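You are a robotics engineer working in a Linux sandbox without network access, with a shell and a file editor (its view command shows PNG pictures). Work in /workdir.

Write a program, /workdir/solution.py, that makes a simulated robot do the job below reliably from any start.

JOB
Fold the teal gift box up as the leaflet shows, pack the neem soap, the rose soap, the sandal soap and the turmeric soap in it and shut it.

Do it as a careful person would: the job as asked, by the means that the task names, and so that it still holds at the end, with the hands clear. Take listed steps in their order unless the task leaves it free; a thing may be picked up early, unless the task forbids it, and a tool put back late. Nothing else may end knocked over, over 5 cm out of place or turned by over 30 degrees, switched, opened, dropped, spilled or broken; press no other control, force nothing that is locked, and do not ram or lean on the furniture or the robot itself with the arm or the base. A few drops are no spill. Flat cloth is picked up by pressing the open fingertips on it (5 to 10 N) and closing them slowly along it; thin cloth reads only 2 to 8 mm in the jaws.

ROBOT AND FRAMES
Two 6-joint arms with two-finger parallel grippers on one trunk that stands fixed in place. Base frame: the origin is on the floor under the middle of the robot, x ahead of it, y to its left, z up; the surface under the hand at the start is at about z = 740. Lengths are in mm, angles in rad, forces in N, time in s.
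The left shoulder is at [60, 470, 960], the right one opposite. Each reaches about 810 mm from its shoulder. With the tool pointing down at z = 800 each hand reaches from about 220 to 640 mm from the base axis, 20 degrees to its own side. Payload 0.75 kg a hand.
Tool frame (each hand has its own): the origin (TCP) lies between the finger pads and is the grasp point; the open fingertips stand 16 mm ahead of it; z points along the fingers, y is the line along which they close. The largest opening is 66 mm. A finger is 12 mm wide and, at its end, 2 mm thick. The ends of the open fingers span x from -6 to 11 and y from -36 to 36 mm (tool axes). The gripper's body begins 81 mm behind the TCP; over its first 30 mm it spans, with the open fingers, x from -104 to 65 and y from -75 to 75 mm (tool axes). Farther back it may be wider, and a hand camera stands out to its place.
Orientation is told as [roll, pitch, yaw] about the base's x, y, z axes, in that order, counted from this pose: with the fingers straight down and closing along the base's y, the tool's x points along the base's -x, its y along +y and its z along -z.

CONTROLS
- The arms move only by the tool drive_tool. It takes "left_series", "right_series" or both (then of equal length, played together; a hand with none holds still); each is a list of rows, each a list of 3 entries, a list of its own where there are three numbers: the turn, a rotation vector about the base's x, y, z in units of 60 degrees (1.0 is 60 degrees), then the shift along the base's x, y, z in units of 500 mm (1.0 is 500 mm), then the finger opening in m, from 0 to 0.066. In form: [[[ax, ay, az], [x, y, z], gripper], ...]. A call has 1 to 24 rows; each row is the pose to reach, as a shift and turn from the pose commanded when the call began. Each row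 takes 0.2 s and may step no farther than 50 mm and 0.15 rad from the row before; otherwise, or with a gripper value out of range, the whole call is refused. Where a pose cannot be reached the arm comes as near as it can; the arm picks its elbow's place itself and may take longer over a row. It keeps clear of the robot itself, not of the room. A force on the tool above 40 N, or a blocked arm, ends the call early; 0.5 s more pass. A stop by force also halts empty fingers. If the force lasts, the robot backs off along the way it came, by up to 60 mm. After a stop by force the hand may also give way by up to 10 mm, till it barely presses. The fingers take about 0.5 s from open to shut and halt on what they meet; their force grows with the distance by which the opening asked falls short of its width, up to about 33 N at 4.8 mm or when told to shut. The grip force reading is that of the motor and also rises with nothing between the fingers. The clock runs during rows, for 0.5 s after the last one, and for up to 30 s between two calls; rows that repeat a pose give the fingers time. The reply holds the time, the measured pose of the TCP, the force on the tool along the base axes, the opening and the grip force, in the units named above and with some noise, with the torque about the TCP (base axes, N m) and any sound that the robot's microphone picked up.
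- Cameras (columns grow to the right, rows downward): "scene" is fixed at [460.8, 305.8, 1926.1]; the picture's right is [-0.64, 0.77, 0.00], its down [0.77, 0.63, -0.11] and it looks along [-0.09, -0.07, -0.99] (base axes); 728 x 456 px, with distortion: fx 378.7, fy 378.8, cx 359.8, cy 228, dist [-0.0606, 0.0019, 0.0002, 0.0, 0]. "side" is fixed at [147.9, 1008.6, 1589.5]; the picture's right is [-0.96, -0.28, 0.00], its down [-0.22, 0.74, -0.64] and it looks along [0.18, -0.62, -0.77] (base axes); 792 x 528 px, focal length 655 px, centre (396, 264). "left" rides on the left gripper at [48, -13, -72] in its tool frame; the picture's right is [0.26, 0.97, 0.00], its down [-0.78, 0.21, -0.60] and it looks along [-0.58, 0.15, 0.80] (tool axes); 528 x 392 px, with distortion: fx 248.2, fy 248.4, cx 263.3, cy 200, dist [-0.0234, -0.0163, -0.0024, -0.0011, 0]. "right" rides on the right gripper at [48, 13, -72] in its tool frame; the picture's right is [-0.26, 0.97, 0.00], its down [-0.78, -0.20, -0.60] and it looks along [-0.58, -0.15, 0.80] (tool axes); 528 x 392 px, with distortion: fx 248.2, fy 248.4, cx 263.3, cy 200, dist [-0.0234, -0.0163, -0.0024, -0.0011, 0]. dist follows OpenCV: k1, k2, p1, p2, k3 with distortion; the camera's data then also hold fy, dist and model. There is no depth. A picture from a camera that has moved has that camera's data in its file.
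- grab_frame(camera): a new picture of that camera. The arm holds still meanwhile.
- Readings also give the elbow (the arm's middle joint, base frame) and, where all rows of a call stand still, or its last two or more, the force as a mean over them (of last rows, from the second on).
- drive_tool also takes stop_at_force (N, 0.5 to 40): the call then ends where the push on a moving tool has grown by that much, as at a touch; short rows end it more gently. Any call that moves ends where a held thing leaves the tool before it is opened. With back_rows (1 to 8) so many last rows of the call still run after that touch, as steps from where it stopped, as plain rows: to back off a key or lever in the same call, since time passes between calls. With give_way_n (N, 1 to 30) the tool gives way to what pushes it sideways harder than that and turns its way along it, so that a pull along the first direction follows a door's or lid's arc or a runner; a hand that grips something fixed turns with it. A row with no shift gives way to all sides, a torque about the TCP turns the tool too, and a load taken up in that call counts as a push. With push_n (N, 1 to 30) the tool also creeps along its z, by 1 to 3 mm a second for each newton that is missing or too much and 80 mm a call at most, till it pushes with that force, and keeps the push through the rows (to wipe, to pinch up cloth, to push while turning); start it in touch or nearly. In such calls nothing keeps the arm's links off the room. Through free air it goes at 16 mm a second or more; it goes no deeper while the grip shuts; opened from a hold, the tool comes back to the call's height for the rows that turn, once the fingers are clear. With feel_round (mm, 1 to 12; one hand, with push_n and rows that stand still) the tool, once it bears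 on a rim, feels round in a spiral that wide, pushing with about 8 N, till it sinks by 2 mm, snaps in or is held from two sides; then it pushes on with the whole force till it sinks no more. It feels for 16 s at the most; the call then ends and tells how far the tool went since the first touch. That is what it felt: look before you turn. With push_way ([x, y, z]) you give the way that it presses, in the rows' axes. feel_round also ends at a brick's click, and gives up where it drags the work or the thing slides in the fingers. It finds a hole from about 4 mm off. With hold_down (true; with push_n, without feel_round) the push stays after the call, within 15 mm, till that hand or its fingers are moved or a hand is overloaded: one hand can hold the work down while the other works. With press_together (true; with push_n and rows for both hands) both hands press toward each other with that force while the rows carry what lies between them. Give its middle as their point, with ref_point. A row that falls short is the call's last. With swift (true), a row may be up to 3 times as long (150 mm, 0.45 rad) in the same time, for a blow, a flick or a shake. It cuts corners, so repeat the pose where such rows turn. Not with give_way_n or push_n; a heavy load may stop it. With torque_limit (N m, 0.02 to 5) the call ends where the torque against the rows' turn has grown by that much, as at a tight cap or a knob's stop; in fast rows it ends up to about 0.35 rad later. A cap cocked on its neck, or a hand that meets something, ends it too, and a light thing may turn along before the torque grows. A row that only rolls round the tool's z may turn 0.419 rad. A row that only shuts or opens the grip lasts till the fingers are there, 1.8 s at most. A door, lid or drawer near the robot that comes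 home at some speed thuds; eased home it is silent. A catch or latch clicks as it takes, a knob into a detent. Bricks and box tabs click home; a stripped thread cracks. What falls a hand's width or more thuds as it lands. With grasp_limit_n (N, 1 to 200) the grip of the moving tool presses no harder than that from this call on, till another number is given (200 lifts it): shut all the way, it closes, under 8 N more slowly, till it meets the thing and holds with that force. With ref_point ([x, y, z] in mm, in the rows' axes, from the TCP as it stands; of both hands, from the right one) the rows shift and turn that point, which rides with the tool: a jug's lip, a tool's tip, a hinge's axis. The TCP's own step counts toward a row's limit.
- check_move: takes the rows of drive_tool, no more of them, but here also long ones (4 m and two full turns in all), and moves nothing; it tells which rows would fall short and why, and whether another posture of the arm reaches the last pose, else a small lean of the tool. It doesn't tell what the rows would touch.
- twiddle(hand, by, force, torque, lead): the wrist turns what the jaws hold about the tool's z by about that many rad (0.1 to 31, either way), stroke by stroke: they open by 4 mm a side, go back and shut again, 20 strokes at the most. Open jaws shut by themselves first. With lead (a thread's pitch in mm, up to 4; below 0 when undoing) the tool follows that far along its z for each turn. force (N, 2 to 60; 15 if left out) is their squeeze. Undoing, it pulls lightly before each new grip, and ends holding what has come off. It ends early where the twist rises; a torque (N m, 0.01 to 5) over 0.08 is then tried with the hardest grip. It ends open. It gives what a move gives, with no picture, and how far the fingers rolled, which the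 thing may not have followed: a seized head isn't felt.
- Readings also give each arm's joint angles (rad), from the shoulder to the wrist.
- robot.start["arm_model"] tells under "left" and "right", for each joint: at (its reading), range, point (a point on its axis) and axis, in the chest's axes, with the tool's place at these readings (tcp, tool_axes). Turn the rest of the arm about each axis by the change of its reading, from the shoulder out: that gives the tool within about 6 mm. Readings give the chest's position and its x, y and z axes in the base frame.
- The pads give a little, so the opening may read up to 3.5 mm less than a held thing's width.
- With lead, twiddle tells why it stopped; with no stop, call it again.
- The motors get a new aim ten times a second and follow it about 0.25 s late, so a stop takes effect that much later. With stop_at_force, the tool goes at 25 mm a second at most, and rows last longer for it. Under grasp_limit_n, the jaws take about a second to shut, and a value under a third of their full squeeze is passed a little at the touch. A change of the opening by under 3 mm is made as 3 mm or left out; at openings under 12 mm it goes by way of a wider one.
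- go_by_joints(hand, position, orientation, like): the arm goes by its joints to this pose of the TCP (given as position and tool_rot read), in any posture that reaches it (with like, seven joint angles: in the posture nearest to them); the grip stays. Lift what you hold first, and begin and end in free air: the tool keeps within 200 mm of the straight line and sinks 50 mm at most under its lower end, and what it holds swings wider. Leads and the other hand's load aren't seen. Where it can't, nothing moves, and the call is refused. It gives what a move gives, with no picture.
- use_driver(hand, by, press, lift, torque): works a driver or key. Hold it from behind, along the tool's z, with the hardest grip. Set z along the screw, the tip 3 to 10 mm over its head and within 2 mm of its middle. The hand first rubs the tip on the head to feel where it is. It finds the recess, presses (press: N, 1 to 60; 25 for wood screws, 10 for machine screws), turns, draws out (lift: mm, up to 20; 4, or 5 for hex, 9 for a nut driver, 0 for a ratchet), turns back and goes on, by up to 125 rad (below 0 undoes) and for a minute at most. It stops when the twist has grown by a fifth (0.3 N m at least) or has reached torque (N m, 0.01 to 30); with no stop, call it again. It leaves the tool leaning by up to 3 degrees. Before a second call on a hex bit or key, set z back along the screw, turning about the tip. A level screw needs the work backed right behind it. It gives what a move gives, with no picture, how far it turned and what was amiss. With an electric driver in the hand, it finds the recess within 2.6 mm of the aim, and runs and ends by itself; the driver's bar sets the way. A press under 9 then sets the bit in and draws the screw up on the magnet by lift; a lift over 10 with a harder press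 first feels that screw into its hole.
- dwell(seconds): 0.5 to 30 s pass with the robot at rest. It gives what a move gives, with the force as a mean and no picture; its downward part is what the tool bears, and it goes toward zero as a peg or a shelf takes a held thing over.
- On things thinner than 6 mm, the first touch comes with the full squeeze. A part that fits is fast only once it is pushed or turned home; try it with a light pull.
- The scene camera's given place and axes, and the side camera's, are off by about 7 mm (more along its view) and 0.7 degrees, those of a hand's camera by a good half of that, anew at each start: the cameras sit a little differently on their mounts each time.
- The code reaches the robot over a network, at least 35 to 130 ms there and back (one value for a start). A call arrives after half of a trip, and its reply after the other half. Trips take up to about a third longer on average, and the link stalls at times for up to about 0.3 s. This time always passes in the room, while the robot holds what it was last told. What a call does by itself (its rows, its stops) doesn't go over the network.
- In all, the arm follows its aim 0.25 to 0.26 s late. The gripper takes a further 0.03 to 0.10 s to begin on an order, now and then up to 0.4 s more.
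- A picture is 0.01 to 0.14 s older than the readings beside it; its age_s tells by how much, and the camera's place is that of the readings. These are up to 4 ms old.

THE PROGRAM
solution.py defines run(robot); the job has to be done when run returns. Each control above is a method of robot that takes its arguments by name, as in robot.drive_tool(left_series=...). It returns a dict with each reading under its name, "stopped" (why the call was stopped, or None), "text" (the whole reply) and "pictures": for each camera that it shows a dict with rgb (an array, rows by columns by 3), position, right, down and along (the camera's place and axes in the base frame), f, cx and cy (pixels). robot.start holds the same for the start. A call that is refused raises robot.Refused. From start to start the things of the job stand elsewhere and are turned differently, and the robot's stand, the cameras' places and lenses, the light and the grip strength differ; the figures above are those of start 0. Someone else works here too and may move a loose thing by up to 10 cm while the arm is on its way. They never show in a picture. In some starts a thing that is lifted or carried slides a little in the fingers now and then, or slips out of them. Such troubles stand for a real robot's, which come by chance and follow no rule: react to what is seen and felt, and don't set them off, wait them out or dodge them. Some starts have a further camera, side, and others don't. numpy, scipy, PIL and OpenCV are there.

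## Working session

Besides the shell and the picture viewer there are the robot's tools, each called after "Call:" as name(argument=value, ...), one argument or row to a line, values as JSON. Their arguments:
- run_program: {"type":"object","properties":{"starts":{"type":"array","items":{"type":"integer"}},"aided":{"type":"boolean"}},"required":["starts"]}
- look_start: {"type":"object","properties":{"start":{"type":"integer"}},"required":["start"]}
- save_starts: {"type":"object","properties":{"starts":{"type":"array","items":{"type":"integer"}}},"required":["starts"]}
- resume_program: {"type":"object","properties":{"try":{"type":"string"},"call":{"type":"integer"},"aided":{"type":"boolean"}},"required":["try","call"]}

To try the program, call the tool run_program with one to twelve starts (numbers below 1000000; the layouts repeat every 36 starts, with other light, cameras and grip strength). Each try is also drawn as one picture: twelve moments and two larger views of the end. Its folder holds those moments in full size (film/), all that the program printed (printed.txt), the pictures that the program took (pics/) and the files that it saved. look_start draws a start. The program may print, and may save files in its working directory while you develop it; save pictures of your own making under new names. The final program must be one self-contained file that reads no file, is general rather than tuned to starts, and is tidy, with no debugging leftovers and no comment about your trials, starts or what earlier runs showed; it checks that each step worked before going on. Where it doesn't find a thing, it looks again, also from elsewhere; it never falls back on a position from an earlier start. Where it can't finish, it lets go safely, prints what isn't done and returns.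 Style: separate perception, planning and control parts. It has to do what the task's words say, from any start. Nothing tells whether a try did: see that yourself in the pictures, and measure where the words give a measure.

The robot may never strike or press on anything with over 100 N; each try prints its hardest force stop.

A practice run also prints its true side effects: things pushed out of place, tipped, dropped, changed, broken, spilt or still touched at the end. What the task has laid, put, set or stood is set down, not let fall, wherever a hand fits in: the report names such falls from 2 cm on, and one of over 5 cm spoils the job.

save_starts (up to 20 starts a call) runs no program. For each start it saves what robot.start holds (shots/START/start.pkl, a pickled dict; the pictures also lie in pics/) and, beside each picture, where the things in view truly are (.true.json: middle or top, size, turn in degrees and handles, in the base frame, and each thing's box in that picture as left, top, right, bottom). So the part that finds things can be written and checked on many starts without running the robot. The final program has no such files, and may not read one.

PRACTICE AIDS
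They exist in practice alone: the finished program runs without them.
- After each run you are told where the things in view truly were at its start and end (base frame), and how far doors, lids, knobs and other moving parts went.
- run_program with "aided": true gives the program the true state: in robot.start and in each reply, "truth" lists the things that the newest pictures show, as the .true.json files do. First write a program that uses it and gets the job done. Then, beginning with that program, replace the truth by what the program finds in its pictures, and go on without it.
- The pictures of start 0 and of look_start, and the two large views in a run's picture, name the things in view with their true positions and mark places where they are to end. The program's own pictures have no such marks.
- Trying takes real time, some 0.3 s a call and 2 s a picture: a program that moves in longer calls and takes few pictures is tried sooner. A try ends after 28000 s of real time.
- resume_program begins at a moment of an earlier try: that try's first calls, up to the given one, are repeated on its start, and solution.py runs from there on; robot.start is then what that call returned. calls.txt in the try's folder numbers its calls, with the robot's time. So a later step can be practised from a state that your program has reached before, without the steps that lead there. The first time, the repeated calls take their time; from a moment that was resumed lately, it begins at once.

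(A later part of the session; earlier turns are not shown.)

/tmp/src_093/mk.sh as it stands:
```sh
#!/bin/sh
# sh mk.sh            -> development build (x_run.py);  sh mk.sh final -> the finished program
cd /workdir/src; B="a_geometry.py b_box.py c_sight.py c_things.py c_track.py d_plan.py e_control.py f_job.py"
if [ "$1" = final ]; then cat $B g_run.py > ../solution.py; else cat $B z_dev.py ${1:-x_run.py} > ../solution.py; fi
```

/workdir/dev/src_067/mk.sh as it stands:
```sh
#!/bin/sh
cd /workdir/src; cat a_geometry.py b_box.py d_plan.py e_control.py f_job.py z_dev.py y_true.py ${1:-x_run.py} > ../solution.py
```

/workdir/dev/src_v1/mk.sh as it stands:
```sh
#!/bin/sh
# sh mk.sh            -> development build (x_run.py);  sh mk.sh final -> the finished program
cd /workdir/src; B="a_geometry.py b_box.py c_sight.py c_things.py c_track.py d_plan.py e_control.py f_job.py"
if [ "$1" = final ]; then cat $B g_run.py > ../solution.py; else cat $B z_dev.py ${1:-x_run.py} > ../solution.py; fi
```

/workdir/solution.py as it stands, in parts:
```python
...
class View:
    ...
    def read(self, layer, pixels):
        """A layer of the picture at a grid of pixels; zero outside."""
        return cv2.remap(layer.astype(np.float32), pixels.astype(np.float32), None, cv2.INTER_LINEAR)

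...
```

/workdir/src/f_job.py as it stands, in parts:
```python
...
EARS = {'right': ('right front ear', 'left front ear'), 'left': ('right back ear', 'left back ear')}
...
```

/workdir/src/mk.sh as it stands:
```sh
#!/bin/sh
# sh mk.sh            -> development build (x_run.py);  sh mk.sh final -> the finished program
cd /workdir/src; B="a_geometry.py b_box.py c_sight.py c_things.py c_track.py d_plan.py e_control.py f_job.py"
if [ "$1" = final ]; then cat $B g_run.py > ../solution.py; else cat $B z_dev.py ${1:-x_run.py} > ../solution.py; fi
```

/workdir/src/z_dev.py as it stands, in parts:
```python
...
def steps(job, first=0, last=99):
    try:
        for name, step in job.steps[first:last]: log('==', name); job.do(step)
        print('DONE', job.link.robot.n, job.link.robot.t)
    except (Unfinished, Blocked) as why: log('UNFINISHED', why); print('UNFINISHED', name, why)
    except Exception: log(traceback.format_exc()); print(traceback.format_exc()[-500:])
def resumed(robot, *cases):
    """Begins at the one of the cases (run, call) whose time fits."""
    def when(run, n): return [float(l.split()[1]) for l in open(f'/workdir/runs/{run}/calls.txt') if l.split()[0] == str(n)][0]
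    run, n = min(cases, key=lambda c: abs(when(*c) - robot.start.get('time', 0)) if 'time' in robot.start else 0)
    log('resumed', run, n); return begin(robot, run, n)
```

```bash
cd /workdir/src; cat > x_res.py <<'E'
def run(robot):
    job = resumed(robot, ('106_start134', 265)); job.turned_ears |= set(EARS['right'])
    steps(job, 2, 99)
E
sh mk.sh x_res.py
```

```text
(no output)
```

Call:
resume_program(
  try="106_start134",
  call=265,
  aided=true,
)

```text
start 134: the program ran to its end; ended at 1652 s after 541 calls; force stops 1, the hardest at 40 N; side effects: none; picture: runs/108_start134/film.png
truly, at the start (base frame, mm): teal gift box middle [366.0, 149.0, 741.0], turned -97.0 degrees; neem soap middle [426.0, -270.0, 754.0], turned -176.0 degrees; teal gift box inside top [368.0, 149.0, 743.0], turned -97.0 degrees; rose soap middle [424.0, -186.0, 754.0], turned 179.0 degrees; sandal soap middle [322.0, -273.0, 754.0], turned 177.0 degrees; turmeric soap middle [320.0, -189.0, 754.0], turned -177.0 degrees; teal gift box right side middle [350.0, 25.0, 741.0], turned to 0.0 degrees (shut 90.0, open 0.0); teal gift box right back ear middle [440.0, 14.0, 741.0], turned to 0.0 degrees (shut 90.0, open 0.0); teal gift box right front ear middle [259.0, 36.0, 741.0], turned to -0.0 degrees (shut 90.0, open 0.0); teal gift box front wall middle [276.0, 161.0, 741.0], turned to -0.0 degrees (shut 90.0, open 0.0); teal gift box back wall middle [456.0, 138.0, 741.0], turned to -0.0 degrees (shut 90.0, open 0.0); teal gift box wall top middle [249.0, 164.0, 741.0], turned to -0.0 degrees (shut 90.0, open 0.0); teal gift box inner wall middle [222.0, 168.0, 741.0], turned to -0.0 degrees (shut 90.0, open 0.0); teal gift box right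 lid wing middle [529.0, 13.0, 741.0], turned to 0.0 degrees (shut 90.0, open 0.0); teal gift box lid middle [541.0, 127.0, 741.0], turned to -0.0 degrees (shut 90.0, open 0.0); guest soap tray middle [373.0, -230.0, 747.0], turned 91.0 degrees
truly, at the end (base frame, mm): teal gift box middle [363.0, -36.0, 741.0], turned 5.0 degrees; neem soap middle [322.0, -57.0, 753.0], turned -175.0 degrees; teal gift box inside top [363.0, -34.0, 743.0], turned 5.0 degrees; rose soap middle [404.0, -49.0, 753.0], turned 5.0 degrees; sandal soap middle [316.0, -6.0, 753.0], turned -175.0 degrees; turmeric soap middle [397.0, 2.0, 753.0], turned 4.0 degrees; guest soap tray middle [372.0, -234.0, 747.0], turned 91.0 degrees; teal gift box wall top middle [368.0, -99.0, 789.0], turned to 94.4 degrees (shut 90.0, open 0.0); teal gift box right front ear middle [440.0, -94.0, 766.0], turned to 89.6 degrees (shut 90.0, open 0.0); teal gift box front wall middle [368.0, -103.0, 766.0], turned to 89.4 degrees (shut 90.0, open 0.0); teal gift box inner wall middle [368.0, -96.0, 765.0], turned to 84.7 degrees (shut 90.0, open 0.0); teal gift box lid flap middle [367.0, -92.0, 769.0], turned to 89.2 degrees (shut 90.0, open 0.0); teal gift box left front ear middle [296.0, -105.0, 766.0], turned to 89.6 degrees (shut 90.0, open 0.0); teal gift box right lid wing middle [458.0, -26.0, 771.0], turned to 92.9 degrees (shut 90.0, open 0.0); teal gift box lid middle [362.0, -31.0, 789.0], turned to 90.8 degrees (shut 90.0, open 0.0); teal gift box right side middle [464.0, -28.0, 766.0], turned to 89.7 degrees (shut 90.0, open 0.0)
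truly, parts that move: teal gift box right side turns from 90 (shut) to 0 (open) degrees: 0 at the start, 0 to 90 on the way, 89.7 at the end; teal gift box right back ear turns from 90 (shut) to 0 (open) degrees: 0 at the start, -5.3 to 150.4 on the way, 89.7 at the end; teal gift box right front ear turns from 90 (shut) to 0 (open) degrees: -0 at the start, -0 to 92.2 on the way, 89.6 at the end; teal gift box front wall turns from 90 (shut) to 0 (open) degrees: -0 at the start, -5.3 to 90.5 on the way, 89.4 at the end; teal gift box back wall turns from 90 (shut) to 0 (open) degrees: -0 at the start, -1.1 to 90.5 on the way, 90.2 at the end; teal gift box wall top turns from 90 (shut) to 0 (open) degrees: -0 at the start, -0.1 to 107.2 on the way, 94.4 at the end; teal gift box inner wall turns from 90 (shut) to 0 (open) degrees: -0 at the start, -1.7 to 110.5 on the way, 84.7 at the end; teal gift box right lid wing turns from 90 (shut) to 0 (open) degrees: 0 at the start, 0 to 156.1 on the way, 92.9 at the end
DONE 806 1651.4
```

```bash
cd /workdir; sed -n '1,/locking/p' runs/108_start134/log.txt; python3 dev/brief.py 108_start134
```

```text
resumed 106_start134 265
== folding the ears in
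  turn_ears
   touch right 0.6 err [1.0, -1.3, 0.5]
   pinch 2.2 14.0
   stop 277 stopped in row 21 (left hand): the force on the tool passed  holder F [-2 -1 17] -> [-2 -1  2]
  !! 277 ['l'] stopped in row 21 (left hand): the force on the tool passed its limit  [] [ 15 -18   2]
   again 278 ['r2'] [ 0  1 17]
   blocked in turn_ears stopped in row 21 (left hand): the force on the to
  free_hands
286 t596 look [348 -16  88] e [-1.8  1.4 -0.5] 358/4  lbe=-9 rs=73(74) rbe=80 0.6s
  carry [360.  20.  90.]
   pinch 1.9 26.0
299 t622 look [359  18  89] e [-1.6  1.5 -0.2] 290/2  0.4s
  turn_ears
   touch right 0.6 err [1.9, 1.4, 0.5]
   pinch 2.4 13.7
316 t655 look [361  19  89] e [-1.   1.8 -0.4] 248/2  rs=85(85) rbe=86(88) 0.5s
   pinch 2.2 13.9
329 t685 look [361  19  89] e [-1.2  1.2 -0.1] 272/0  ls=85(85) lbe=81(86) 0.6s
== locking the front wall
108_start134 t1651  | E !277 c E | c p20(21) b31(33) b57(62) ROLL up up click LOCK | c p17(18) b52(52) b94(93) c p32(32) b54(52) p3(0) p36(34) b54(52) | c RAISE STAND | S S S S | LID PRESS | P T | PRESS
```

View /workdir/runs/108_start134/film.png

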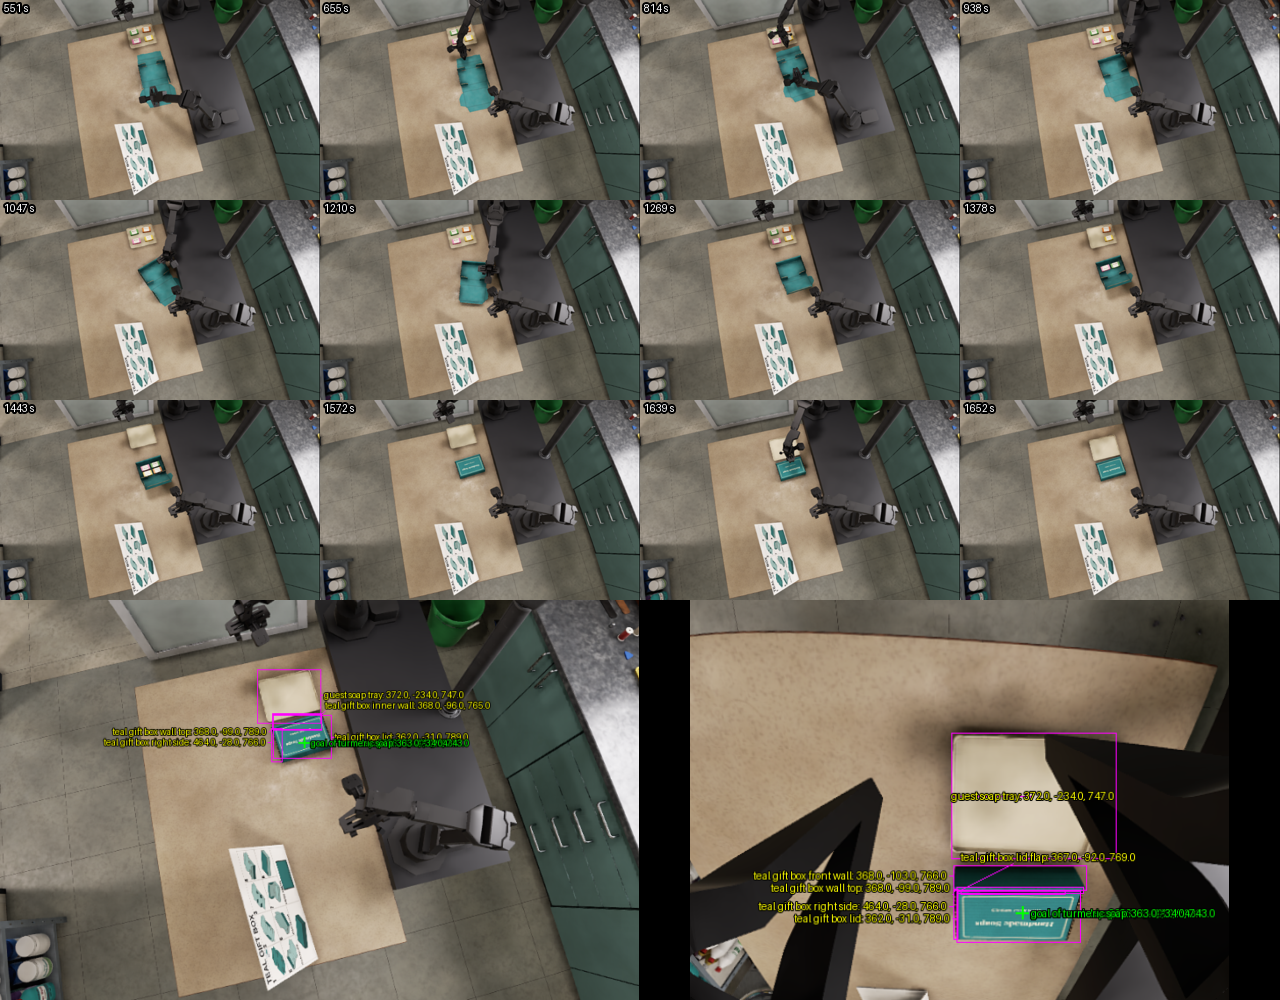

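```bash
cd /workdir/src; sh mk.sh final; cd ..; python3 - <<'E'
import ast,re
s=open('solution.py').read(); t=ast.parse(s)
names=set()
for n in ast.walk(t):
    if isinstance(n,(ast.FunctionDef,ast.ClassDef)): names.add(n.name)
for n in t.body:
    if isinstance(n,ast.Assign):
        for x in ast.walk(n.targets[0]):
            if isinstance(x,ast.Name): names.add(x.id)
    if isinstance(n,(ast.Import,ast.ImportFrom)):
        for a in n.names: names.add((a.asname or a.name).split('.')[0])
print('unused:',[n for n in names if len(re.findall(r'\b'+n+r'\b',s))<2])
print(len(s.split('\n')),'lines; longest',max(map(len,s.split('\n'))))
print([l for l in s.split('\n') if re.search(r'print\(|open\(|truth|pickle|start \d|run \d|TODO',l)])
E
sed -n 1,211p src/a_geometry.py
```

```text
unused: ['run']
2092 lines; longest 134
['def footprint(angles, names=tuple(PANELS)):', '    score, middle, tries = partial(likeness, views), footprint(dict(zip(CREASES, x[ANGLES]))).mean(0), [x]', '        return footprint(self.angles)[:, 2].max()', '        edges = footprint(self.angles)', "    edges = (footprint(angles, ('lid', 'flap', 'left wing', 'right wing')) - way.p) @ way.R", '        poses, edges = np.atleast_2d(poses), footprint(angles)', '        clear = outside(np.concatenate([place(pose, footprint(angles)) for pose, angles in boxes]), poses, TRAY).min(1)', "            print(f'Given up on {name}: {why}.')", "    print('Not done: ' + ', '.join(todo) + '.' if todo else 'The box is folded, packed and shut.')"]
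"""Fold the teal gift box as the leaflet shows, pack the four soaps in it and shut it.

Parts: geometry, the model of the box, perception, planning, arm control, and the job itself.
Lengths are in mm, forces in N, joint angles in rad, all other angles in degrees.
"""
from collections import namedtuple
from contextlib import suppress
from functools import partial

import cv2
import numpy as np
from scipy.spatial.transform import Rotation


class Unfinished(Exception):
    """A step cannot be done."""


# ======================================================================================
# Geometry
# ======================================================================================

X, Y, UP = np.eye(3)
TABLE = 740.0


def vec(*values):
    return np.array(values, float)


def sin(degrees):
    return np.sin(np.radians(degrees))


def cos(degrees):
    return np.cos(np.radians(degrees))


def unit(v):
    return np.asarray(v, float) / np.linalg.norm(v)


def turn(axis, degrees):
    """Rotation matrix (or matrices) about a unit axis."""
    x, y, z = axis
    cross = np.array([[0, -z, y], [z, 0, -x], [-y, x, 0]])
    angle = np.asarray(degrees, float)[..., None, None]
    return np.eye(3) + sin(angle) * cross + (1 - cos(angle)) * (cross @ cross)


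def turn_between(a, b):
    """Rotation vector that takes the axes a to the axes b."""
    return Rotation.from_matrix(b @ a.T).as_rotvec()


def axes(z, y):
    """Tool axes with the fingers along z, closing as nearly along y as they can."""
    z = unit(z)
    y = unit(y - z * (y @ z))
    return np.array([np.cross(y, z), y, z]).T


def place(pose, points):
    """Points of a thing that lies at pose (x, y, yaw; or many such), in the base frame."""
    pose = np.asarray(pose, float)
    origin = np.concatenate([pose[..., :2], np.full(pose.shape[:-1] + (1,), TABLE)], -1)
    if np.ndim(points) == 2:
        origin = origin[..., None, :]
    return origin + np.asarray(points, float) @ np.swapaxes(turn(UP, pose[..., 2]), -1, -2)


def rectangle(length, width, z=0.0):
    return np.array([[-1, -1, 0], [1, -1, 0], [1, 1, 0], [-1, 1, 0]]) * vec(length, width, 0) / 2 + UP * z


def outside(points, pose, size):
    """How far points lie outside a rectangle at a pose (or at many, one to each row of points)."""
    pose = np.asarray(pose, float)
    local = (points - place(pose, np.zeros((1, 3)))) @ turn(UP, pose[..., 2])
    return (np.abs(local[..., :2]) - size[:2] / 2).max(-1)


def through(keys, count):
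    """The keys, with each step from one to the next cut into so many."""
    return [np.asarray(keys[0], float)] + [stop for a, b in zip(keys, keys[1:]) for stop in np.linspace(a, b, count + 1)[1:]]


def along_outline(corners, step):
    """Points round a polygon, at most step apart."""
    return np.concatenate([np.linspace(a, b, int(np.linalg.norm(b - a) / step) + 1, endpoint=False)
                           for a, b in zip(corners, np.roll(corners, -1, 0))])


class Way(namedtuple('Way', 'p R gap push', defaults=[np.zeros(3)])):
    """A pose of a hand, its opening, and the force that its fingertips are to exert."""

    def shifted(self, by):
        return Way(self.p + by, self.R, self.gap)

    def backed(self, distance):
        return self.shifted(-self.R[:, 2] * distance)

    def opened(self, gap):
        return self._replace(gap=gap)

    def placed(self, pose):
        R = turn(UP, pose[2])
        return Way(place(pose, self.p), R @ self.R, self.gap, R @ self.push)


def ways_between(a, b, step, spin, jaw=100.0):
    """From one way straight to another, by at most so many mm, rad and mm of opening (and 8 N) at a time."""
    rotation = turn_between(a.R, b.R)
    count = int(max(np.linalg.norm(b.p - a.p) / step, np.linalg.norm(rotation) / spin,
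                    abs(b.gap - a.gap) / jaw, np.linalg.norm(b.push - a.push) / 8)) + 1
    return [Way(a.p + (b.p - a.p) * t, Rotation.from_rotvec(rotation * t).as_matrix() @ a.R,
                a.gap + (b.gap - a.gap) * t, a.push + (b.push - a.push) * t) for t in np.linspace(0, 1, count + 1)[1:]]


TIP = vec(4.5, 0, 16)   # middle of the fingertips' ends in the tool frame
TIP_WIDTH, TIP_THICKNESS, WIDEST = 11.0, 2.5, 66.0


def tips_at(point, R, gap, across=0.0, push=(0, 0, 0), lowest=False):
    """The way with the fingertips' end (so far across the jaws; or its lowest corner) at a point."""
    corner = -TIP_WIDTH / 2 * np.clip(R[2, 0] / 0.05, -1, 1) if lowest else 0.0
    return Way(point - R @ (TIP + vec(corner, across, 0)), R, gap, vec(*push))


# ---- Kinematics of the arms

SHOULDER = {'left': vec(60, 470, 960), 'right': vec(60, -470, 960)}
OTHER = {'left': 'right', 'right': 'left'}
JOINT_SIGNS = {'left': vec(-1, 1, 1, -1, 1, -1), 'right': np.ones(6)}
JOINT_LOW = vec(-3.054, -1.815, 0.035, -3.054, -1.833, -3.054)
JOINT_HIGH = vec(3.054, 1.222, 3.107, 3.054, 2.199, 3.054)
UPPER_ARM, UPPER_ARM_BEND, FOREARM, HAND = 305.85, 0.1963, 300.0, 199.7
FINGERS_DOWN = np.diag([-1.0, 1, -1])
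FLANGE = np.array([[0, 0, 1.0], [0, 1, 0], [-1, 0, 0]])
PLATFORM_FRONT, PLATFORM_UNDERSIDE, PLATFORM_TOP = 183.0, 785.0, 830.0


def joint(axis, angle):
    return turn(axis, np.degrees(angle))


def chain(side, q):
    """TCP, tool axes, and a point and the direction of each joint's axis."""
    shoulder, waist = SHOULDER[side], joint(UP, q[0])
    elbow = shoulder + waist @ joint(Y, q[1] + UPPER_ARM_BEND) @ UP * UPPER_ARM
    forearm = waist @ joint(Y, q[1] + q[2] - np.pi / 2)
    wrist = elbow + forearm[:, 0] * FOREARM
    rolled = forearm @ joint(X, q[3])
    R = rolled @ joint(Y, q[4]) @ joint(X, q[5]) @ FLANGE
    points = np.array([shoulder, shoulder, elbow, wrist, wrist, wrist])
    directions = np.array([UP, waist[:, 1], waist[:, 1], forearm[:, 0], rolled[:, 1], R[:, 2]])
    return wrist + R[:, 2] * HAND, R, points, directions


def forward(side, q):
    return chain(side, q)[:2]


def inverse(side, p, R):
    """Joint angles for one pose or many; nan where the arm is too short."""
    wrist = p - R[..., 2] * HAND - SHOULDER[side]
    out, distance = np.hypot(wrist[..., 0], wrist[..., 1]), np.linalg.norm(wrist, axis=-1)
    with np.errstate(invalid='ignore'):
        at_shoulder = np.arccos((UPPER_ARM ** 2 + distance ** 2 - FOREARM ** 2) / (2 * UPPER_ARM * distance))
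        at_elbow = np.arccos((UPPER_ARM ** 2 + FOREARM ** 2 - distance ** 2) / (2 * UPPER_ARM * FOREARM))
    q0 = np.arctan2(wrist[..., 1], wrist[..., 0])
    q1 = np.arctan2(out, wrist[..., 2]) - at_shoulder - UPPER_ARM_BEND
    q2 = np.pi - at_elbow + UPPER_ARM_BEND
    M = np.swapaxes(joint(UP, q0) @ joint(Y, q1 + q2 - np.pi / 2), -1, -2) @ R @ FLANGE.T
    return np.stack([q0, q1, q2, np.arctan2(M[..., 1, 0], -M[..., 2, 0]), np.arccos(np.clip(M[..., 0, 0], -1, 1)),
                     np.arctan2(M[..., 0, 1], M[..., 0, 2])], -1)


class Flaws:
    """How an arm differs from its drawing: the errors of its six joint readings (mrad),
    and of its shoulder's place (mm) and tilt (mrad)."""

    def __init__(self, side, errors=np.zeros(11)):
        self.side, self.offsets = side, errors[:6] / 1000
        self.shoulder, self.tilt = SHOULDER[side] + errors[6:9], cv2.Rodrigues(np.r_[errors[9:], 0] / 1000)[0]

    def forward(self, q):
        p, R = forward(self.side, q + self.offsets)
        return self.shoulder + self.tilt @ (p - SHOULDER[self.side]), self.tilt @ R

    def inverse(self, p, R):
        return inverse(self.side, SHOULDER[self.side] + (p - self.shoulder) @ self.tilt, self.tilt.T @ R) - self.offsets


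def joint_margin(q):
    return np.nan_to_num(np.minimum(q - JOINT_LOW, JOINT_HIGH - q).min(-1), nan=-1.0)


def block(xs, ys, zs):
    return np.array([[x, y, z] for x in xs for y in ys for z in zs], float)


# Rail, two cameras and wrist of a gripper, in its tool frame.
HAND_BLOCKS = [block((-37, 25), (-75, 75), (-103, -72)), block((25, 62), (-28, 28), (-93, -73)),
               block((-114, -37), (-22, 22), (-145, -96)), block((-35, 35), (-40, 40), (-230, -103))]


def hand_points(gap):
    fingers = [block((-half, half), (-gap / 2 - thick, gap / 2 + thick), [z])
               for z, half, thick in ((10, 15, 17), (-20, 17, 21), (-50, 27, 26))]
    return np.concatenate(HAND_BLOCKS + fingers)
```

```bash
cd /workdir; timeout 550 python3 src/mock.py 3 2>&1 | tail -8
```

```text
3 466 1197 head 1264 0.32 carry_soap T680,-200 s320,70,3 P B B c370,-50,30 P B B c350,0,90 T T c340,-60,95 P B B R c350,-10,112 P B B B c340,-10,72 P B P B R S T490,-240 C p372,88,72 T560,-85 ok
```

```bash
cd /workdir; cp solution.py dev/final_v2.py; rm -rf dev/src_v2; cp -r src dev/src_v2
```

```text
(no output)
```

Call:
run_program(
  starts=[1020,1021,1022,1023,1024,1025,1026,1027,1028,1029,1030,1031],
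)

```text
start 1020: the program ran to its end; ended at 1592 s after 773 calls; force stops 0; side effects: none; picture: runs/109_start1020/film.png
truly, at the start (base frame, mm): teal gift box middle [326.0, 158.0, 741.0], turned -71.0 degrees; neem soap middle [460.0, -94.0, 754.0], turned -63.0 degrees; teal gift box inside top [328.0, 158.0, 743.0], turned -71.0 degrees; rose soap middle [383.0, -127.0, 754.0], turned -68.0 degrees; sandal soap middle [502.0, -189.0, 754.0], turned -70.0 degrees; turmeric soap middle [425.0, -223.0, 754.0], turned -64.0 degrees; teal gift box front wall middle [240.0, 129.0, 741.0], turned to -0.0 degrees (shut 90.0, open 0.0); teal gift box back wall middle [412.0, 187.0, 741.0], turned to -0.0 degrees (shut 90.0, open 0.0); teal gift box wall top middle [214.0, 120.0, 741.0], turned to -0.0 degrees (shut 90.0, open 0.0); teal gift box right side middle [367.0, 39.0, 741.0], turned to 0.0 degrees (shut 90.0, open 0.0); teal gift box inner wall middle [189.0, 111.0, 741.0], turned to -0.0 degrees (shut 90.0, open 0.0); teal gift box left side middle [286.0, 277.0, 741.0], turned to 0.0 degrees (shut 90.0, open 0.0); teal gift box right front ear middle [279.0, 9.0, 741.0], turned to -0.0 degrees (shut 90.0, open 0.0); teal gift box right back ear middle [452.0, 68.0, 741.0], turned to 0.0 degrees (shut 90.0, open 0.0); teal gift box left front ear middle [199.0, 247.0, 741.0], turned to -0.0 degrees (shut 90.0, open 0.0); teal gift box left back ear middle [372.0, 306.0, 741.0], turned to 0.0 degrees (shut 90.0, open 0.0)
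truly, at the end (base frame, mm): teal gift box middle [353.0, 62.0, 741.0], turned 3.0 degrees; neem soap middle [311.0, 41.0, 753.0], turned 3.0 degrees; teal gift box inside top [353.0, 64.0, 743.0], turned 3.0 degrees; rose soap middle [393.0, 47.0, 753.0], turned 2.0 degrees; sandal soap middle [305.0, 93.0, 753.0], turned 4.0 degrees; turmeric soap middle [393.0, 99.0, 753.0], turned -177.0 degrees; guest soap tray middle [450.0, -151.0, 747.0], turned -156.0 degrees; teal gift box left back ear middle [275.0, 121.0, 766.0], turned to 89.5 degrees (shut 90.0, open 0.0); teal gift box back wall middle [350.0, 129.0, 766.0], turned to 88.6 degrees (shut 90.0, open 0.0); teal gift box wall top middle [357.0, -1.0, 789.0], turned to 92.8 degrees (shut 90.0, open 0.0); teal gift box right front ear middle [429.0, 3.0, 766.0], turned to 89.6 degrees (shut 90.0, open 0.0); box leaflet middle [593.0, 561.0, 873.0], turned -90.0 degrees; teal gift box front wall middle [357.0, -5.0, 766.0], turned to 89.4 degrees (shut 90.0, open 0.0); teal gift box right back ear middle [425.0, 129.0, 766.0], turned to 89.5 degrees (shut 90.0, open 0.0); teal gift box inner wall middle [357.0, 2.0, 766.0], turned to 86.3 degrees (shut 90.0, open 0.0)
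truly, parts that move: teal gift box front wall turns from 90 (shut) to 0 (open) degrees: -0 at the start, -0.3 to 90.5 on the way, 89.4 at the end; teal gift box back wall turns from 90 (shut) to 0 (open) degrees: -0 at the start, -2.7 to 90.5 on the way, 88.6 at the end; teal gift box wall top turns from 90 (shut) to 0 (open) degrees: -0 at the start, -0.1 to 106.8 on the way, 92.8 at the end; teal gift box right side turns from 90 (shut) to 0 (open) degrees: 0 at the start, 0 to 141.9 on the way, 89.5 at the end; teal gift box inner wall turns from 90 (shut) to 0 (open) degrees: -0 at the start, -2.3 to 110.2 on the way, 86.3 at the end; teal gift box left side turns from 90 (shut) to 0 (open) degrees: 0 at the start, 0 to 143.3 on the way, 89.5 at the end; teal gift box right front ear turns from 90 (shut) to 0 (open) degrees: -0 at the start, -16.2 to 146.8 on the way, 89.6 at the end; teal gift box right back ear turns from 90 (shut) to 0 (open) degrees: 0 at the start, -16.2 to 149.3 on the way, 89.5 at the end
The box is folded, packed and shut.

start 1021: the program ran to its end; ended at 1553 s after 758 calls; force stops 0; side effects: none; picture: runs/109_start1021/film.png
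truly, at the start (base frame, mm): teal gift box middle [273.0, 226.0, 741.0], turned -70.0 degrees; neem soap middle [339.0, -68.0, 754.0], turned 54.0 degrees; teal gift box inside top [274.0, 227.0, 743.0], turned -70.0 degrees; rose soap middle [404.0, -122.0, 754.0], turned 49.0 degrees; sandal soap middle [405.0, 12.0, 754.0], turned 47.0 degrees; turmeric soap middle [470.0, -41.0, 754.0], turned 53.0 degrees; teal gift box lid middle [438.0, 287.0, 741.0], turned to -0.0 degrees (shut 90.0, open 0.0); teal gift box back wall middle [358.0, 258.0, 741.0], turned to -0.0 degrees (shut 90.0, open 0.0); teal gift box lid flap middle [514.0, 315.0, 741.0], turned to 0.0 degrees (shut 90.0, open 0.0); teal gift box left lid wing middle [401.0, 396.0, 741.0], turned to 0.0 degrees (shut 90.0, open 0.0); teal gift box right lid wing middle [480.0, 180.0, 741.0], turned to 0.0 degrees (shut 90.0, open 0.0); teal gift box left back ear middle [314.0, 375.0, 741.0], turned to 0.0 degrees (shut 90.0, open 0.0); teal gift box right back ear middle [401.0, 140.0, 741.0], turned to 0.0 degrees (shut 90.0, open 0.0); teal gift box left side middle [229.0, 344.0, 741.0], turned to 0.0 degrees (shut 90.0, open 0.0); teal gift box right side middle [316.0, 108.0, 741.0], turned to 0.0 degrees (shut 90.0, open 0.0); guest soap tray middle [405.0, -55.0, 747.0], turned -39.0 degrees
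truly, at the end (base frame, mm): teal gift box middle [406.0, 187.0, 741.0], turned -18.0 degrees; neem soap middle [362.0, 180.0, 753.0], turned -17.0 degrees; teal gift box inside top [407.0, 189.0, 743.0], turned -18.0 degrees; rose soap middle [435.0, 154.0, 753.0], turned 160.0 degrees; sandal soap middle [373.0, 234.0, 753.0], turned 162.0 degrees; turmeric soap middle [453.0, 207.0, 753.0], turned 162.0 degrees; teal gift box left back ear middle [355.0, 271.0, 766.0], turned to 89.4 degrees (shut 90.0, open 0.0); teal gift box left lid wing middle [315.0, 222.0, 771.0], turned to 87.8 degrees (shut 90.0, open 0.0); teal gift box left side middle [310.0, 219.0, 766.0], turned to 89.7 degrees (shut 90.0, open 0.0); teal gift box back wall middle [428.0, 251.0, 766.0], turned to 87.4 degrees (shut 90.0, open 0.0); teal gift box lid middle [409.0, 194.0, 789.0], turned to 92.8 degrees (shut 90.0, open 0.0); guest soap tray middle [396.0, -58.0, 747.0], turned -39.0 degrees; teal gift box wall top middle [386.0, 127.0, 789.0], turned to 92.4 degrees (shut 90.0, open 0.0); teal gift box lid flap middle [389.0, 135.0, 769.0], turned to 86.8 degrees (shut 90.0, open 0.0); teal gift box right back ear middle [497.0, 224.0, 766.0], turned to 89.4 degrees (shut 90.0, open 0.0); teal gift box inner wall middle [388.0, 131.0, 766.0], turned to 86.8 degrees (shut 90.0, open 0.0)
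truly, parts that move: teal gift box lid turns from 90 (shut) to 0 (open) degrees: -0 at the start, -0.1 to 92.8 on the way, 92.8 at the end; teal gift box back wall turns from 90 (shut) to 0 (open) degrees: -0 at the start, -2.3 to 90.5 on the way, 87.4 at the end; teal gift box lid flap turns from 90 (shut) to 0 (open) degrees: 0 at the start, 0 to 107.4 on the way, 86.8 at the end; teal gift box left lid wing turns from 90 (shut) to 0 (open) degrees: 0 at the start, 0 to 104.5 on the way, 87.8 at the end; teal gift box right lid wing turns from 90 (shut) to 0 (open) degrees: 0 at the start, 0 to 150.1 on the way, 88.9 at the end; teal gift box left back ear turns from 90 (shut) to 0 (open) degrees: 0 at the start, -26.1 to 151.2 on the way, 89.4 at the end; teal gift box right back ear turns from 90 (shut) to 0 (open) degrees: 0 at the start, -20.5 to 149.8 on the way, 89.4 at the end; teal gift box left side turns from 90 (shut) to 0 (open) degrees: 0 at the start, 0 to 145.5 on the way, 89.7 at the end
The box is folded, packed and shut.

start 1022: the program ran to its end; ended at 1484 s after 733 calls; force stops 0; side effects: none; picture: runs/109_start1022/film.png
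truly, at the start (base frame, mm): teal gift box middle [406.0, 202.0, 741.0], turned -90.0 degrees; neem soap middle [447.0, -41.0, 754.0], turned -78.0 degrees; teal gift box inside top [407.0, 202.0, 743.0], turned -90.0 degrees; rose soap middle [364.0, -54.0, 754.0], turned -83.0 degrees; sandal soap middle [464.0, -143.0, 754.0], turned -85.0 degrees; turmeric soap middle [381.0, -157.0, 754.0], turned -79.0 degrees; teal gift box front wall middle [315.0, 203.0, 741.0], turned to -0.0 degrees (shut 90.0, open 0.0); teal gift box wall top middle [287.0, 203.0, 741.0], turned to -0.0 degrees (shut 90.0, open 0.0); teal gift box inner wall middle [261.0, 203.0, 741.0], turned to -0.0 degrees (shut 90.0, open 0.0); guest soap tray middle [414.0, -99.0, 747.0], turned -171.0 degrees; teal gift box right front ear middle [313.0, 77.0, 741.0], turned to -0.0 degrees (shut 90.0, open 0.0); teal gift box right side middle [405.0, 76.0, 741.0], turned to 0.0 degrees (shut 90.0, open 0.0); teal gift box left front ear middle [314.0, 328.0, 741.0], turned to -0.0 degrees (shut 90.0, open 0.0); teal gift box left side middle [406.0, 328.0, 741.0], turned to 0.0 degrees (shut 90.0, open 0.0); teal gift box back wall middle [496.0, 202.0, 741.0], turned to -0.0 degrees (shut 90.0, open 0.0); teal gift box right back ear middle [495.0, 76.0, 741.0], turned to 0.0 degrees (shut 90.0, open 0.0)
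truly, at the end (base frame, mm): teal gift box middle [405.0, 147.0, 741.0], turned -19.0 degrees; neem soap middle [361.0, 145.0, 753.0], turned 161.0 degrees; teal gift box inside top [405.0, 149.0, 743.0], turned -19.0 degrees; rose soap middle [436.0, 116.0, 753.0], turned -19.0 degrees; sandal soap middle [376.0, 194.0, 753.0], turned -18.0 degrees; turmeric soap middle [453.0, 166.0, 753.0], turned -19.0 degrees; teal gift box left back ear middle [356.0, 232.0, 766.0], turned to 89.4 degrees (shut 90.0, open 0.0); guest soap tray middle [413.0, -101.0, 747.0], turned -171.0 degrees; teal gift box left lid wing middle [314.0, 184.0, 771.0], turned to 87.7 degrees (shut 90.0, open 0.0); teal gift box left side middle [309.0, 181.0, 766.0], turned to 89.6 degrees (shut 90.0, open 0.0); teal gift box back wall middle [427.0, 211.0, 766.0], turned to 87.4 degrees (shut 90.0, open 0.0); teal gift box lid middle [407.0, 154.0, 789.0], turned to 92.8 degrees (shut 90.0, open 0.0); teal gift box left front ear middle [316.0, 112.0, 766.0], turned to 89.6 degrees (shut 90.0, open 0.0); teal gift box wall top middle [384.0, 87.0, 789.0], turned to 90.9 degrees (shut 90.0, open 0.0); teal gift box right back ear middle [496.0, 182.0, 766.0], turned to 89.4 degrees (shut 90.0, open 0.0); teal gift box lid flap middle [387.0, 95.0, 769.0], turned to 86.8 degrees (shut 90.0, open 0.0)
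truly, parts that move: teal gift box front wall turns from 90 (shut) to 0 (open) degrees: -0 at the start, -2.4 to 90.6 on the way, 89.4 at the end; teal gift box wall top turns from 90 (shut) to 0 (open) degrees: -0 at the start, -0.1 to 105.3 on the way, 90.9 at the end; teal gift box inner wall turns from 90 (shut) to 0 (open) degrees: -0 at the start, -3.1 to 110.8 on the way, 88.3 at the end; teal gift box right front ear turns from 90 (shut) to 0 (open) degrees: -0 at the start, -22.4 to 148 on the way, 89.6 at the end; teal gift box right side turns from 90 (shut) to 0 (open) degrees: 0 at the start, 0 to 144.2 on the way, 89.5 at the end; teal gift box left front ear turns from 90 (shut) to 0 (open) degrees: -0 at the start, -26.1 to 151.8 on the way, 89.6 at the end; teal gift box left side turns from 90 (shut) to 0 (open) degrees: 0 at the start, 0 to 145.5 on the way, 89.6 at the end; teal gift box back wall turns from 90 (shut) to 0 (open) degrees: -0 at the start, -0.8 to 90.5 on the way, 87.4 at the end
The box is folded, packed and shut.

start 1023: the program ran to its end; ended at 1730 s after 841 calls; force stops 0; side effects: none; picture: runs/109_start1023/film.png
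truly, at the start (base frame, mm): teal gift box middle [318.0, 171.0, 741.0], turned -84.0 degrees; neem soap middle [445.0, -148.0, 754.0], turned -31.0 degrees; teal gift box inside top [320.0, 172.0, 743.0], turned -84.0 degrees; rose soap middle [398.0, -217.0, 754.0], turned -36.0 degrees; sandal soap middle [531.0, -206.0, 754.0], turned -38.0 degrees; turmeric soap middle [484.0, -276.0, 754.0], turned -32.0 degrees; teal gift box right side middle [331.0, 46.0, 741.0], turned to 0.0 degrees (shut 90.0, open 0.0); teal gift box right back ear middle [420.0, 55.0, 741.0], turned to 0.0 degrees (shut 90.0, open 0.0); teal gift box back wall middle [409.0, 180.0, 741.0], turned to -0.0 degrees (shut 90.0, open 0.0); teal gift box right front ear middle [239.0, 38.0, 741.0], turned to -0.0 degrees (shut 90.0, open 0.0); teal gift box front wall middle [228.0, 163.0, 741.0], turned to -0.0 degrees (shut 90.0, open 0.0); teal gift box wall top middle [201.0, 160.0, 741.0], turned to -0.0 degrees (shut 90.0, open 0.0); teal gift box right lid wing middle [508.0, 74.0, 741.0], turned to 0.0 degrees (shut 90.0, open 0.0); teal gift box inner wall middle [174.0, 157.0, 741.0], turned to -0.0 degrees (shut 90.0, open 0.0); teal gift box lid middle [494.0, 188.0, 741.0], turned to -0.0 degrees (shut 90.0, open 0.0); teal gift box left side middle [306.0, 297.0, 741.0], turned to 0.0 degrees (shut 90.0, open 0.0)
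truly, at the end (base frame, mm): teal gift box middle [360.0, 31.0, 741.0], turned 3.0 degrees; neem soap middle [319.0, 11.0, 753.0], turned 2.0 degrees; teal gift box inside top [360.0, 33.0, 743.0], turned 3.0 degrees; rose soap middle [402.0, 15.0, 753.0], turned -178.0 degrees; sandal soap middle [319.0, 64.0, 753.0], turned 4.0 degrees; turmeric soap middle [395.0, 69.0, 753.0], turned -177.0 degrees; guest soap tray middle [468.0, -212.0, 747.0], turned -124.0 degrees; teal gift box wall top middle [364.0, -32.0, 789.0], turned to 93.9 degrees (shut 90.0, open 0.0); teal gift box right front ear middle [436.0, -28.0, 765.0], turned to 89.6 degrees (shut 90.0, open 0.0); teal gift box front wall middle [364.0, -35.0, 766.0], turned to 89.5 degrees (shut 90.0, open 0.0); teal gift box inner wall middle [364.0, -29.0, 765.0], turned to 86.3 degrees (shut 90.0, open 0.0); teal gift box lid flap middle [364.0, -25.0, 769.0], turned to 88.0 degrees (shut 90.0, open 0.0); box leaflet middle [579.0, 563.0, 873.0], turned -90.0 degrees; teal gift box left front ear middle [292.0, -36.0, 765.0], turned to 89.6 degrees (shut 90.0, open 0.0); teal gift box left back ear middle [283.0, 91.0, 765.0], turned to 89.5 degrees (shut 90.0, open 0.0); teal gift box back wall middle [357.0, 98.0, 766.0], turned to 89.3 degrees (shut 90.0, open 0.0)
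truly, parts that move: teal gift box right side turns from 90 (shut) to 0 (open) degrees: 0 at the start, 0 to 146.7 on the way, 90.1 at the end; teal gift box right back ear turns from 90 (shut) to 0 (open) degrees: 0 at the start, -27.9 to 149.9 on the way, 89.6 at the end; teal gift box back wall turns from 90 (shut) to 0 (open) degrees: -0 at the start, -0.3 to 90.5 on the way, 89.3 at the end; teal gift box right front ear turns from 90 (shut) to 0 (open) degrees: -0 at the start, -27.9 to 148.2 on the way, 89.6 at the end; teal gift box front wall turns from 90 (shut) to 0 (open) degrees: -0 at the start, -3.1 to 90.6 on the way, 89.5 at the end; teal gift box wall top turns from 90 (shut) to 0 (open) degrees: -0 at the start, -0 to 109.3 on the way, 93.9 at the end; teal gift box right lid wing turns from 90 (shut) to 0 (open) degrees: 0 at the start, 0 to 153.2 on the way, 90.6 at the end; teal gift box inner wall turns from 90 (shut) to 0 (open) degrees: -0 at the start, -2.5 to 111.2 on the way, 86.3 at the end
The box is folded, packed and shut.

start 1024: the program ran to its end; ended at 1533 s after 752 calls; force stops 0; side effects: none; picture: runs/109_start1024/film.png
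truly, at the start (base frame, mm): teal gift box middle [285.0, 234.0, 741.0], turned -75.0 degrees; neem soap middle [425.0, -9.0, 754.0], turned -98.0 degrees; teal gift box inside top [287.0, 234.0, 743.0], turned -75.0 degrees; rose soap middle [342.0, 8.0, 754.0], turned -103.0 degrees; sandal soap middle [404.0, -111.0, 754.0], turned -105.0 degrees; turmeric soap middle [322.0, -94.0, 754.0], turned -99.0 degrees; teal gift box back wall middle [372.0, 258.0, 741.0], turned to -0.0 degrees (shut 90.0, open 0.0); teal gift box lid middle [455.0, 281.0, 741.0], turned to -0.0 degrees (shut 90.0, open 0.0); teal gift box left back ear middle [338.0, 379.0, 741.0], turned to 0.0 degrees (shut 90.0, open 0.0); teal gift box left lid wing middle [427.0, 392.0, 741.0], turned to 0.0 degrees (shut 90.0, open 0.0); teal gift box right back ear middle [405.0, 137.0, 741.0], turned to 0.0 degrees (shut 90.0, open 0.0); guest soap tray middle [373.0, -51.0, 747.0], turned 169.0 degrees; teal gift box right lid wing middle [488.0, 171.0, 741.0], turned to 0.0 degrees (shut 90.0, open 0.0); teal gift box lid flap middle [533.0, 302.0, 741.0], turned to 0.0 degrees (shut 90.0, open 0.0); teal gift box left side middle [251.0, 355.0, 741.0], turned to 0.0 degrees (shut 90.0, open 0.0); teal gift box right side middle [318.0, 112.0, 741.0], turned to 0.0 degrees (shut 90.0, open 0.0)
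truly, at the end (base frame, mm): teal gift box middle [407.0, 163.0, 741.0], turned -20.0 degrees; neem soap middle [358.0, 157.0, 753.0], turned 161.0 degrees; teal gift box inside top [408.0, 165.0, 743.0], turned -20.0 degrees; sandal soap middle [375.0, 210.0, 753.0], turned -19.0 degrees; teal gift box left back ear middle [358.0, 248.0, 766.0], turned to 89.4 degrees (shut 90.0, open 0.0); teal gift box left lid wing middle [316.0, 200.0, 772.0], turned to 87.8 degrees (shut 90.0, open 0.0); teal gift box left side middle [311.0, 197.0, 766.0], turned to 89.7 degrees (shut 90.0, open 0.0); teal gift box back wall middle [430.0, 227.0, 766.0], turned to 87.4 degrees (shut 90.0, open 0.0); teal gift box lid middle [409.0, 170.0, 789.0], turned to 92.7 degrees (shut 90.0, open 0.0); guest soap tray middle [382.0, -56.0, 747.0], turned 168.0 degrees; teal gift box wall top middle [386.0, 103.0, 789.0], turned to 91.1 degrees (shut 90.0, open 0.0); teal gift box right back ear middle [499.0, 198.0, 766.0], turned to 89.4 degrees (shut 90.0, open 0.0); teal gift box lid flap middle [389.0, 111.0, 770.0], turned to 86.9 degrees (shut 90.0, open 0.0)
truly, parts that move: teal gift box back wall turns from 90 (shut) to 0 (open) degrees: -0 at the start, -0.7 to 90.5 on the way, 87.4 at the end; teal gift box lid turns from 90 (shut) to 0 (open) degrees: -0 at the start, -0.1 to 92.7 on the way, 92.7 at the end; teal gift box left back ear turns from 90 (shut) to 0 (open) degrees: 0 at the start, -20.2 to 151.8 on the way, 89.4 at the end; teal gift box left lid wing turns from 90 (shut) to 0 (open) degrees: 0 at the start, 0 to 108.2 on the way, 87.8 at the end; teal gift box right back ear turns from 90 (shut) to 0 (open) degrees: 0 at the start, -27.5 to 149.5 on the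 way, 89.4 at the end; teal gift box right lid wing turns from 90 (shut) to 0 (open) degrees: 0 at the start, 0 to 155.9 on the way, 92.9 at the end; teal gift box lid flap turns from 90 (shut) to 0 (open) degrees: 0 at the start, 0 to 119.1 on the way, 86.9 at the end; teal gift box left side turns from 90 (shut) to 0 (open) degrees: 0 at the start, 0 to 143.4 on the way, 89.7 at the end
The box is folded, packed and shut.

start 1025: the program ran to its end; ended at 1472 s after 731 calls; force stops 0; side effects: none; picture: runs/109_start1025/film.png
truly, at the start (base frame, mm): teal gift box middle [325.0, 98.0, 741.0], turned -90.0 degrees; neem soap middle [452.0, -132.0, 754.0], turned -53.0 degrees; teal gift box inside top [327.0, 98.0, 743.0], turned -90.0 degrees; rose soap middle [382.0, -179.0, 754.0], turned -58.0 degrees; sandal soap middle [510.0, -219.0, 754.0], turned -60.0 degrees; turmeric soap middle [440.0, -265.0, 754.0], turned -54.0 degrees; teal gift box back wall middle [416.0, 97.0, 741.0], turned to -0.0 degrees (shut 90.0, open 0.0); teal gift box front wall middle [234.0, 99.0, 741.0], turned to -0.0 degrees (shut 90.0, open 0.0); teal gift box left side middle [326.0, 224.0, 741.0], turned to 0.0 degrees (shut 90.0, open 0.0); teal gift box wall top middle [207.0, 99.0, 741.0], turned to -0.0 degrees (shut 90.0, open 0.0); teal gift box left back ear middle [416.0, 223.0, 741.0], turned to 0.0 degrees (shut 90.0, open 0.0); teal gift box right side middle [324.0, -28.0, 741.0], turned to 0.0 degrees (shut 90.0, open 0.0); teal gift box left front ear middle [234.0, 224.0, 741.0], turned to -0.0 degrees (shut 90.0, open 0.0); teal gift box inner wall middle [180.0, 99.0, 741.0], turned to -0.0 degrees (shut 90.0, open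 0.0); teal gift box right back ear middle [414.0, -28.0, 741.0], turned to 0.0 degrees (shut 90.0, open 0.0); teal gift box lid middle [501.0, 97.0, 741.0], turned to -0.0 degrees (shut 90.0, open 0.0)
truly, at the end (base frame, mm): teal gift box middle [360.0, 43.0, 741.0], turned 3.0 degrees; neem soap middle [317.0, 23.0, 753.0], turned 3.0 degrees; teal gift box inside top [360.0, 45.0, 743.0], turned 3.0 degrees; rose soap middle [402.0, 26.0, 753.0], turned -176.0 degrees; sandal soap middle [314.0, 76.0, 753.0], turned 3.0 degrees; turmeric soap middle [402.0, 78.0, 753.0], turned -179.0 degrees; guest soap tray middle [438.0, -200.0, 747.0], turned -147.0 degrees; teal gift box wall top middle [364.0, -20.0, 789.0], turned to 92.1 degrees (shut 90.0, open 0.0); teal gift box right front ear middle [436.0, -16.0, 766.0], turned to 89.6 degrees (shut 90.0, open 0.0); box leaflet middle [586.0, 519.0, 873.0], turned -91.0 degrees; teal gift box front wall middle [364.0, -24.0, 766.0], turned to 89.4 degrees (shut 90.0, open 0.0); teal gift box inner wall middle [363.0, -17.0, 766.0], turned to 87.1 degrees (shut 90.0, open 0.0); teal gift box lid flap middle [363.0, -12.0, 769.0], turned to 87.7 degrees (shut 90.0, open 0.0); teal gift box left back ear middle [282.0, 102.0, 766.0], turned to 89.5 degrees (shut 90.0, open 0.0); teal gift box back wall middle [356.0, 110.0, 766.0], turned to 88.1 degrees (shut 90.0, open 0.0); teal gift box left front ear middle [291.0, -24.0, 766.0], turned to 89.6 degrees (shut 90.0, open 0.0)
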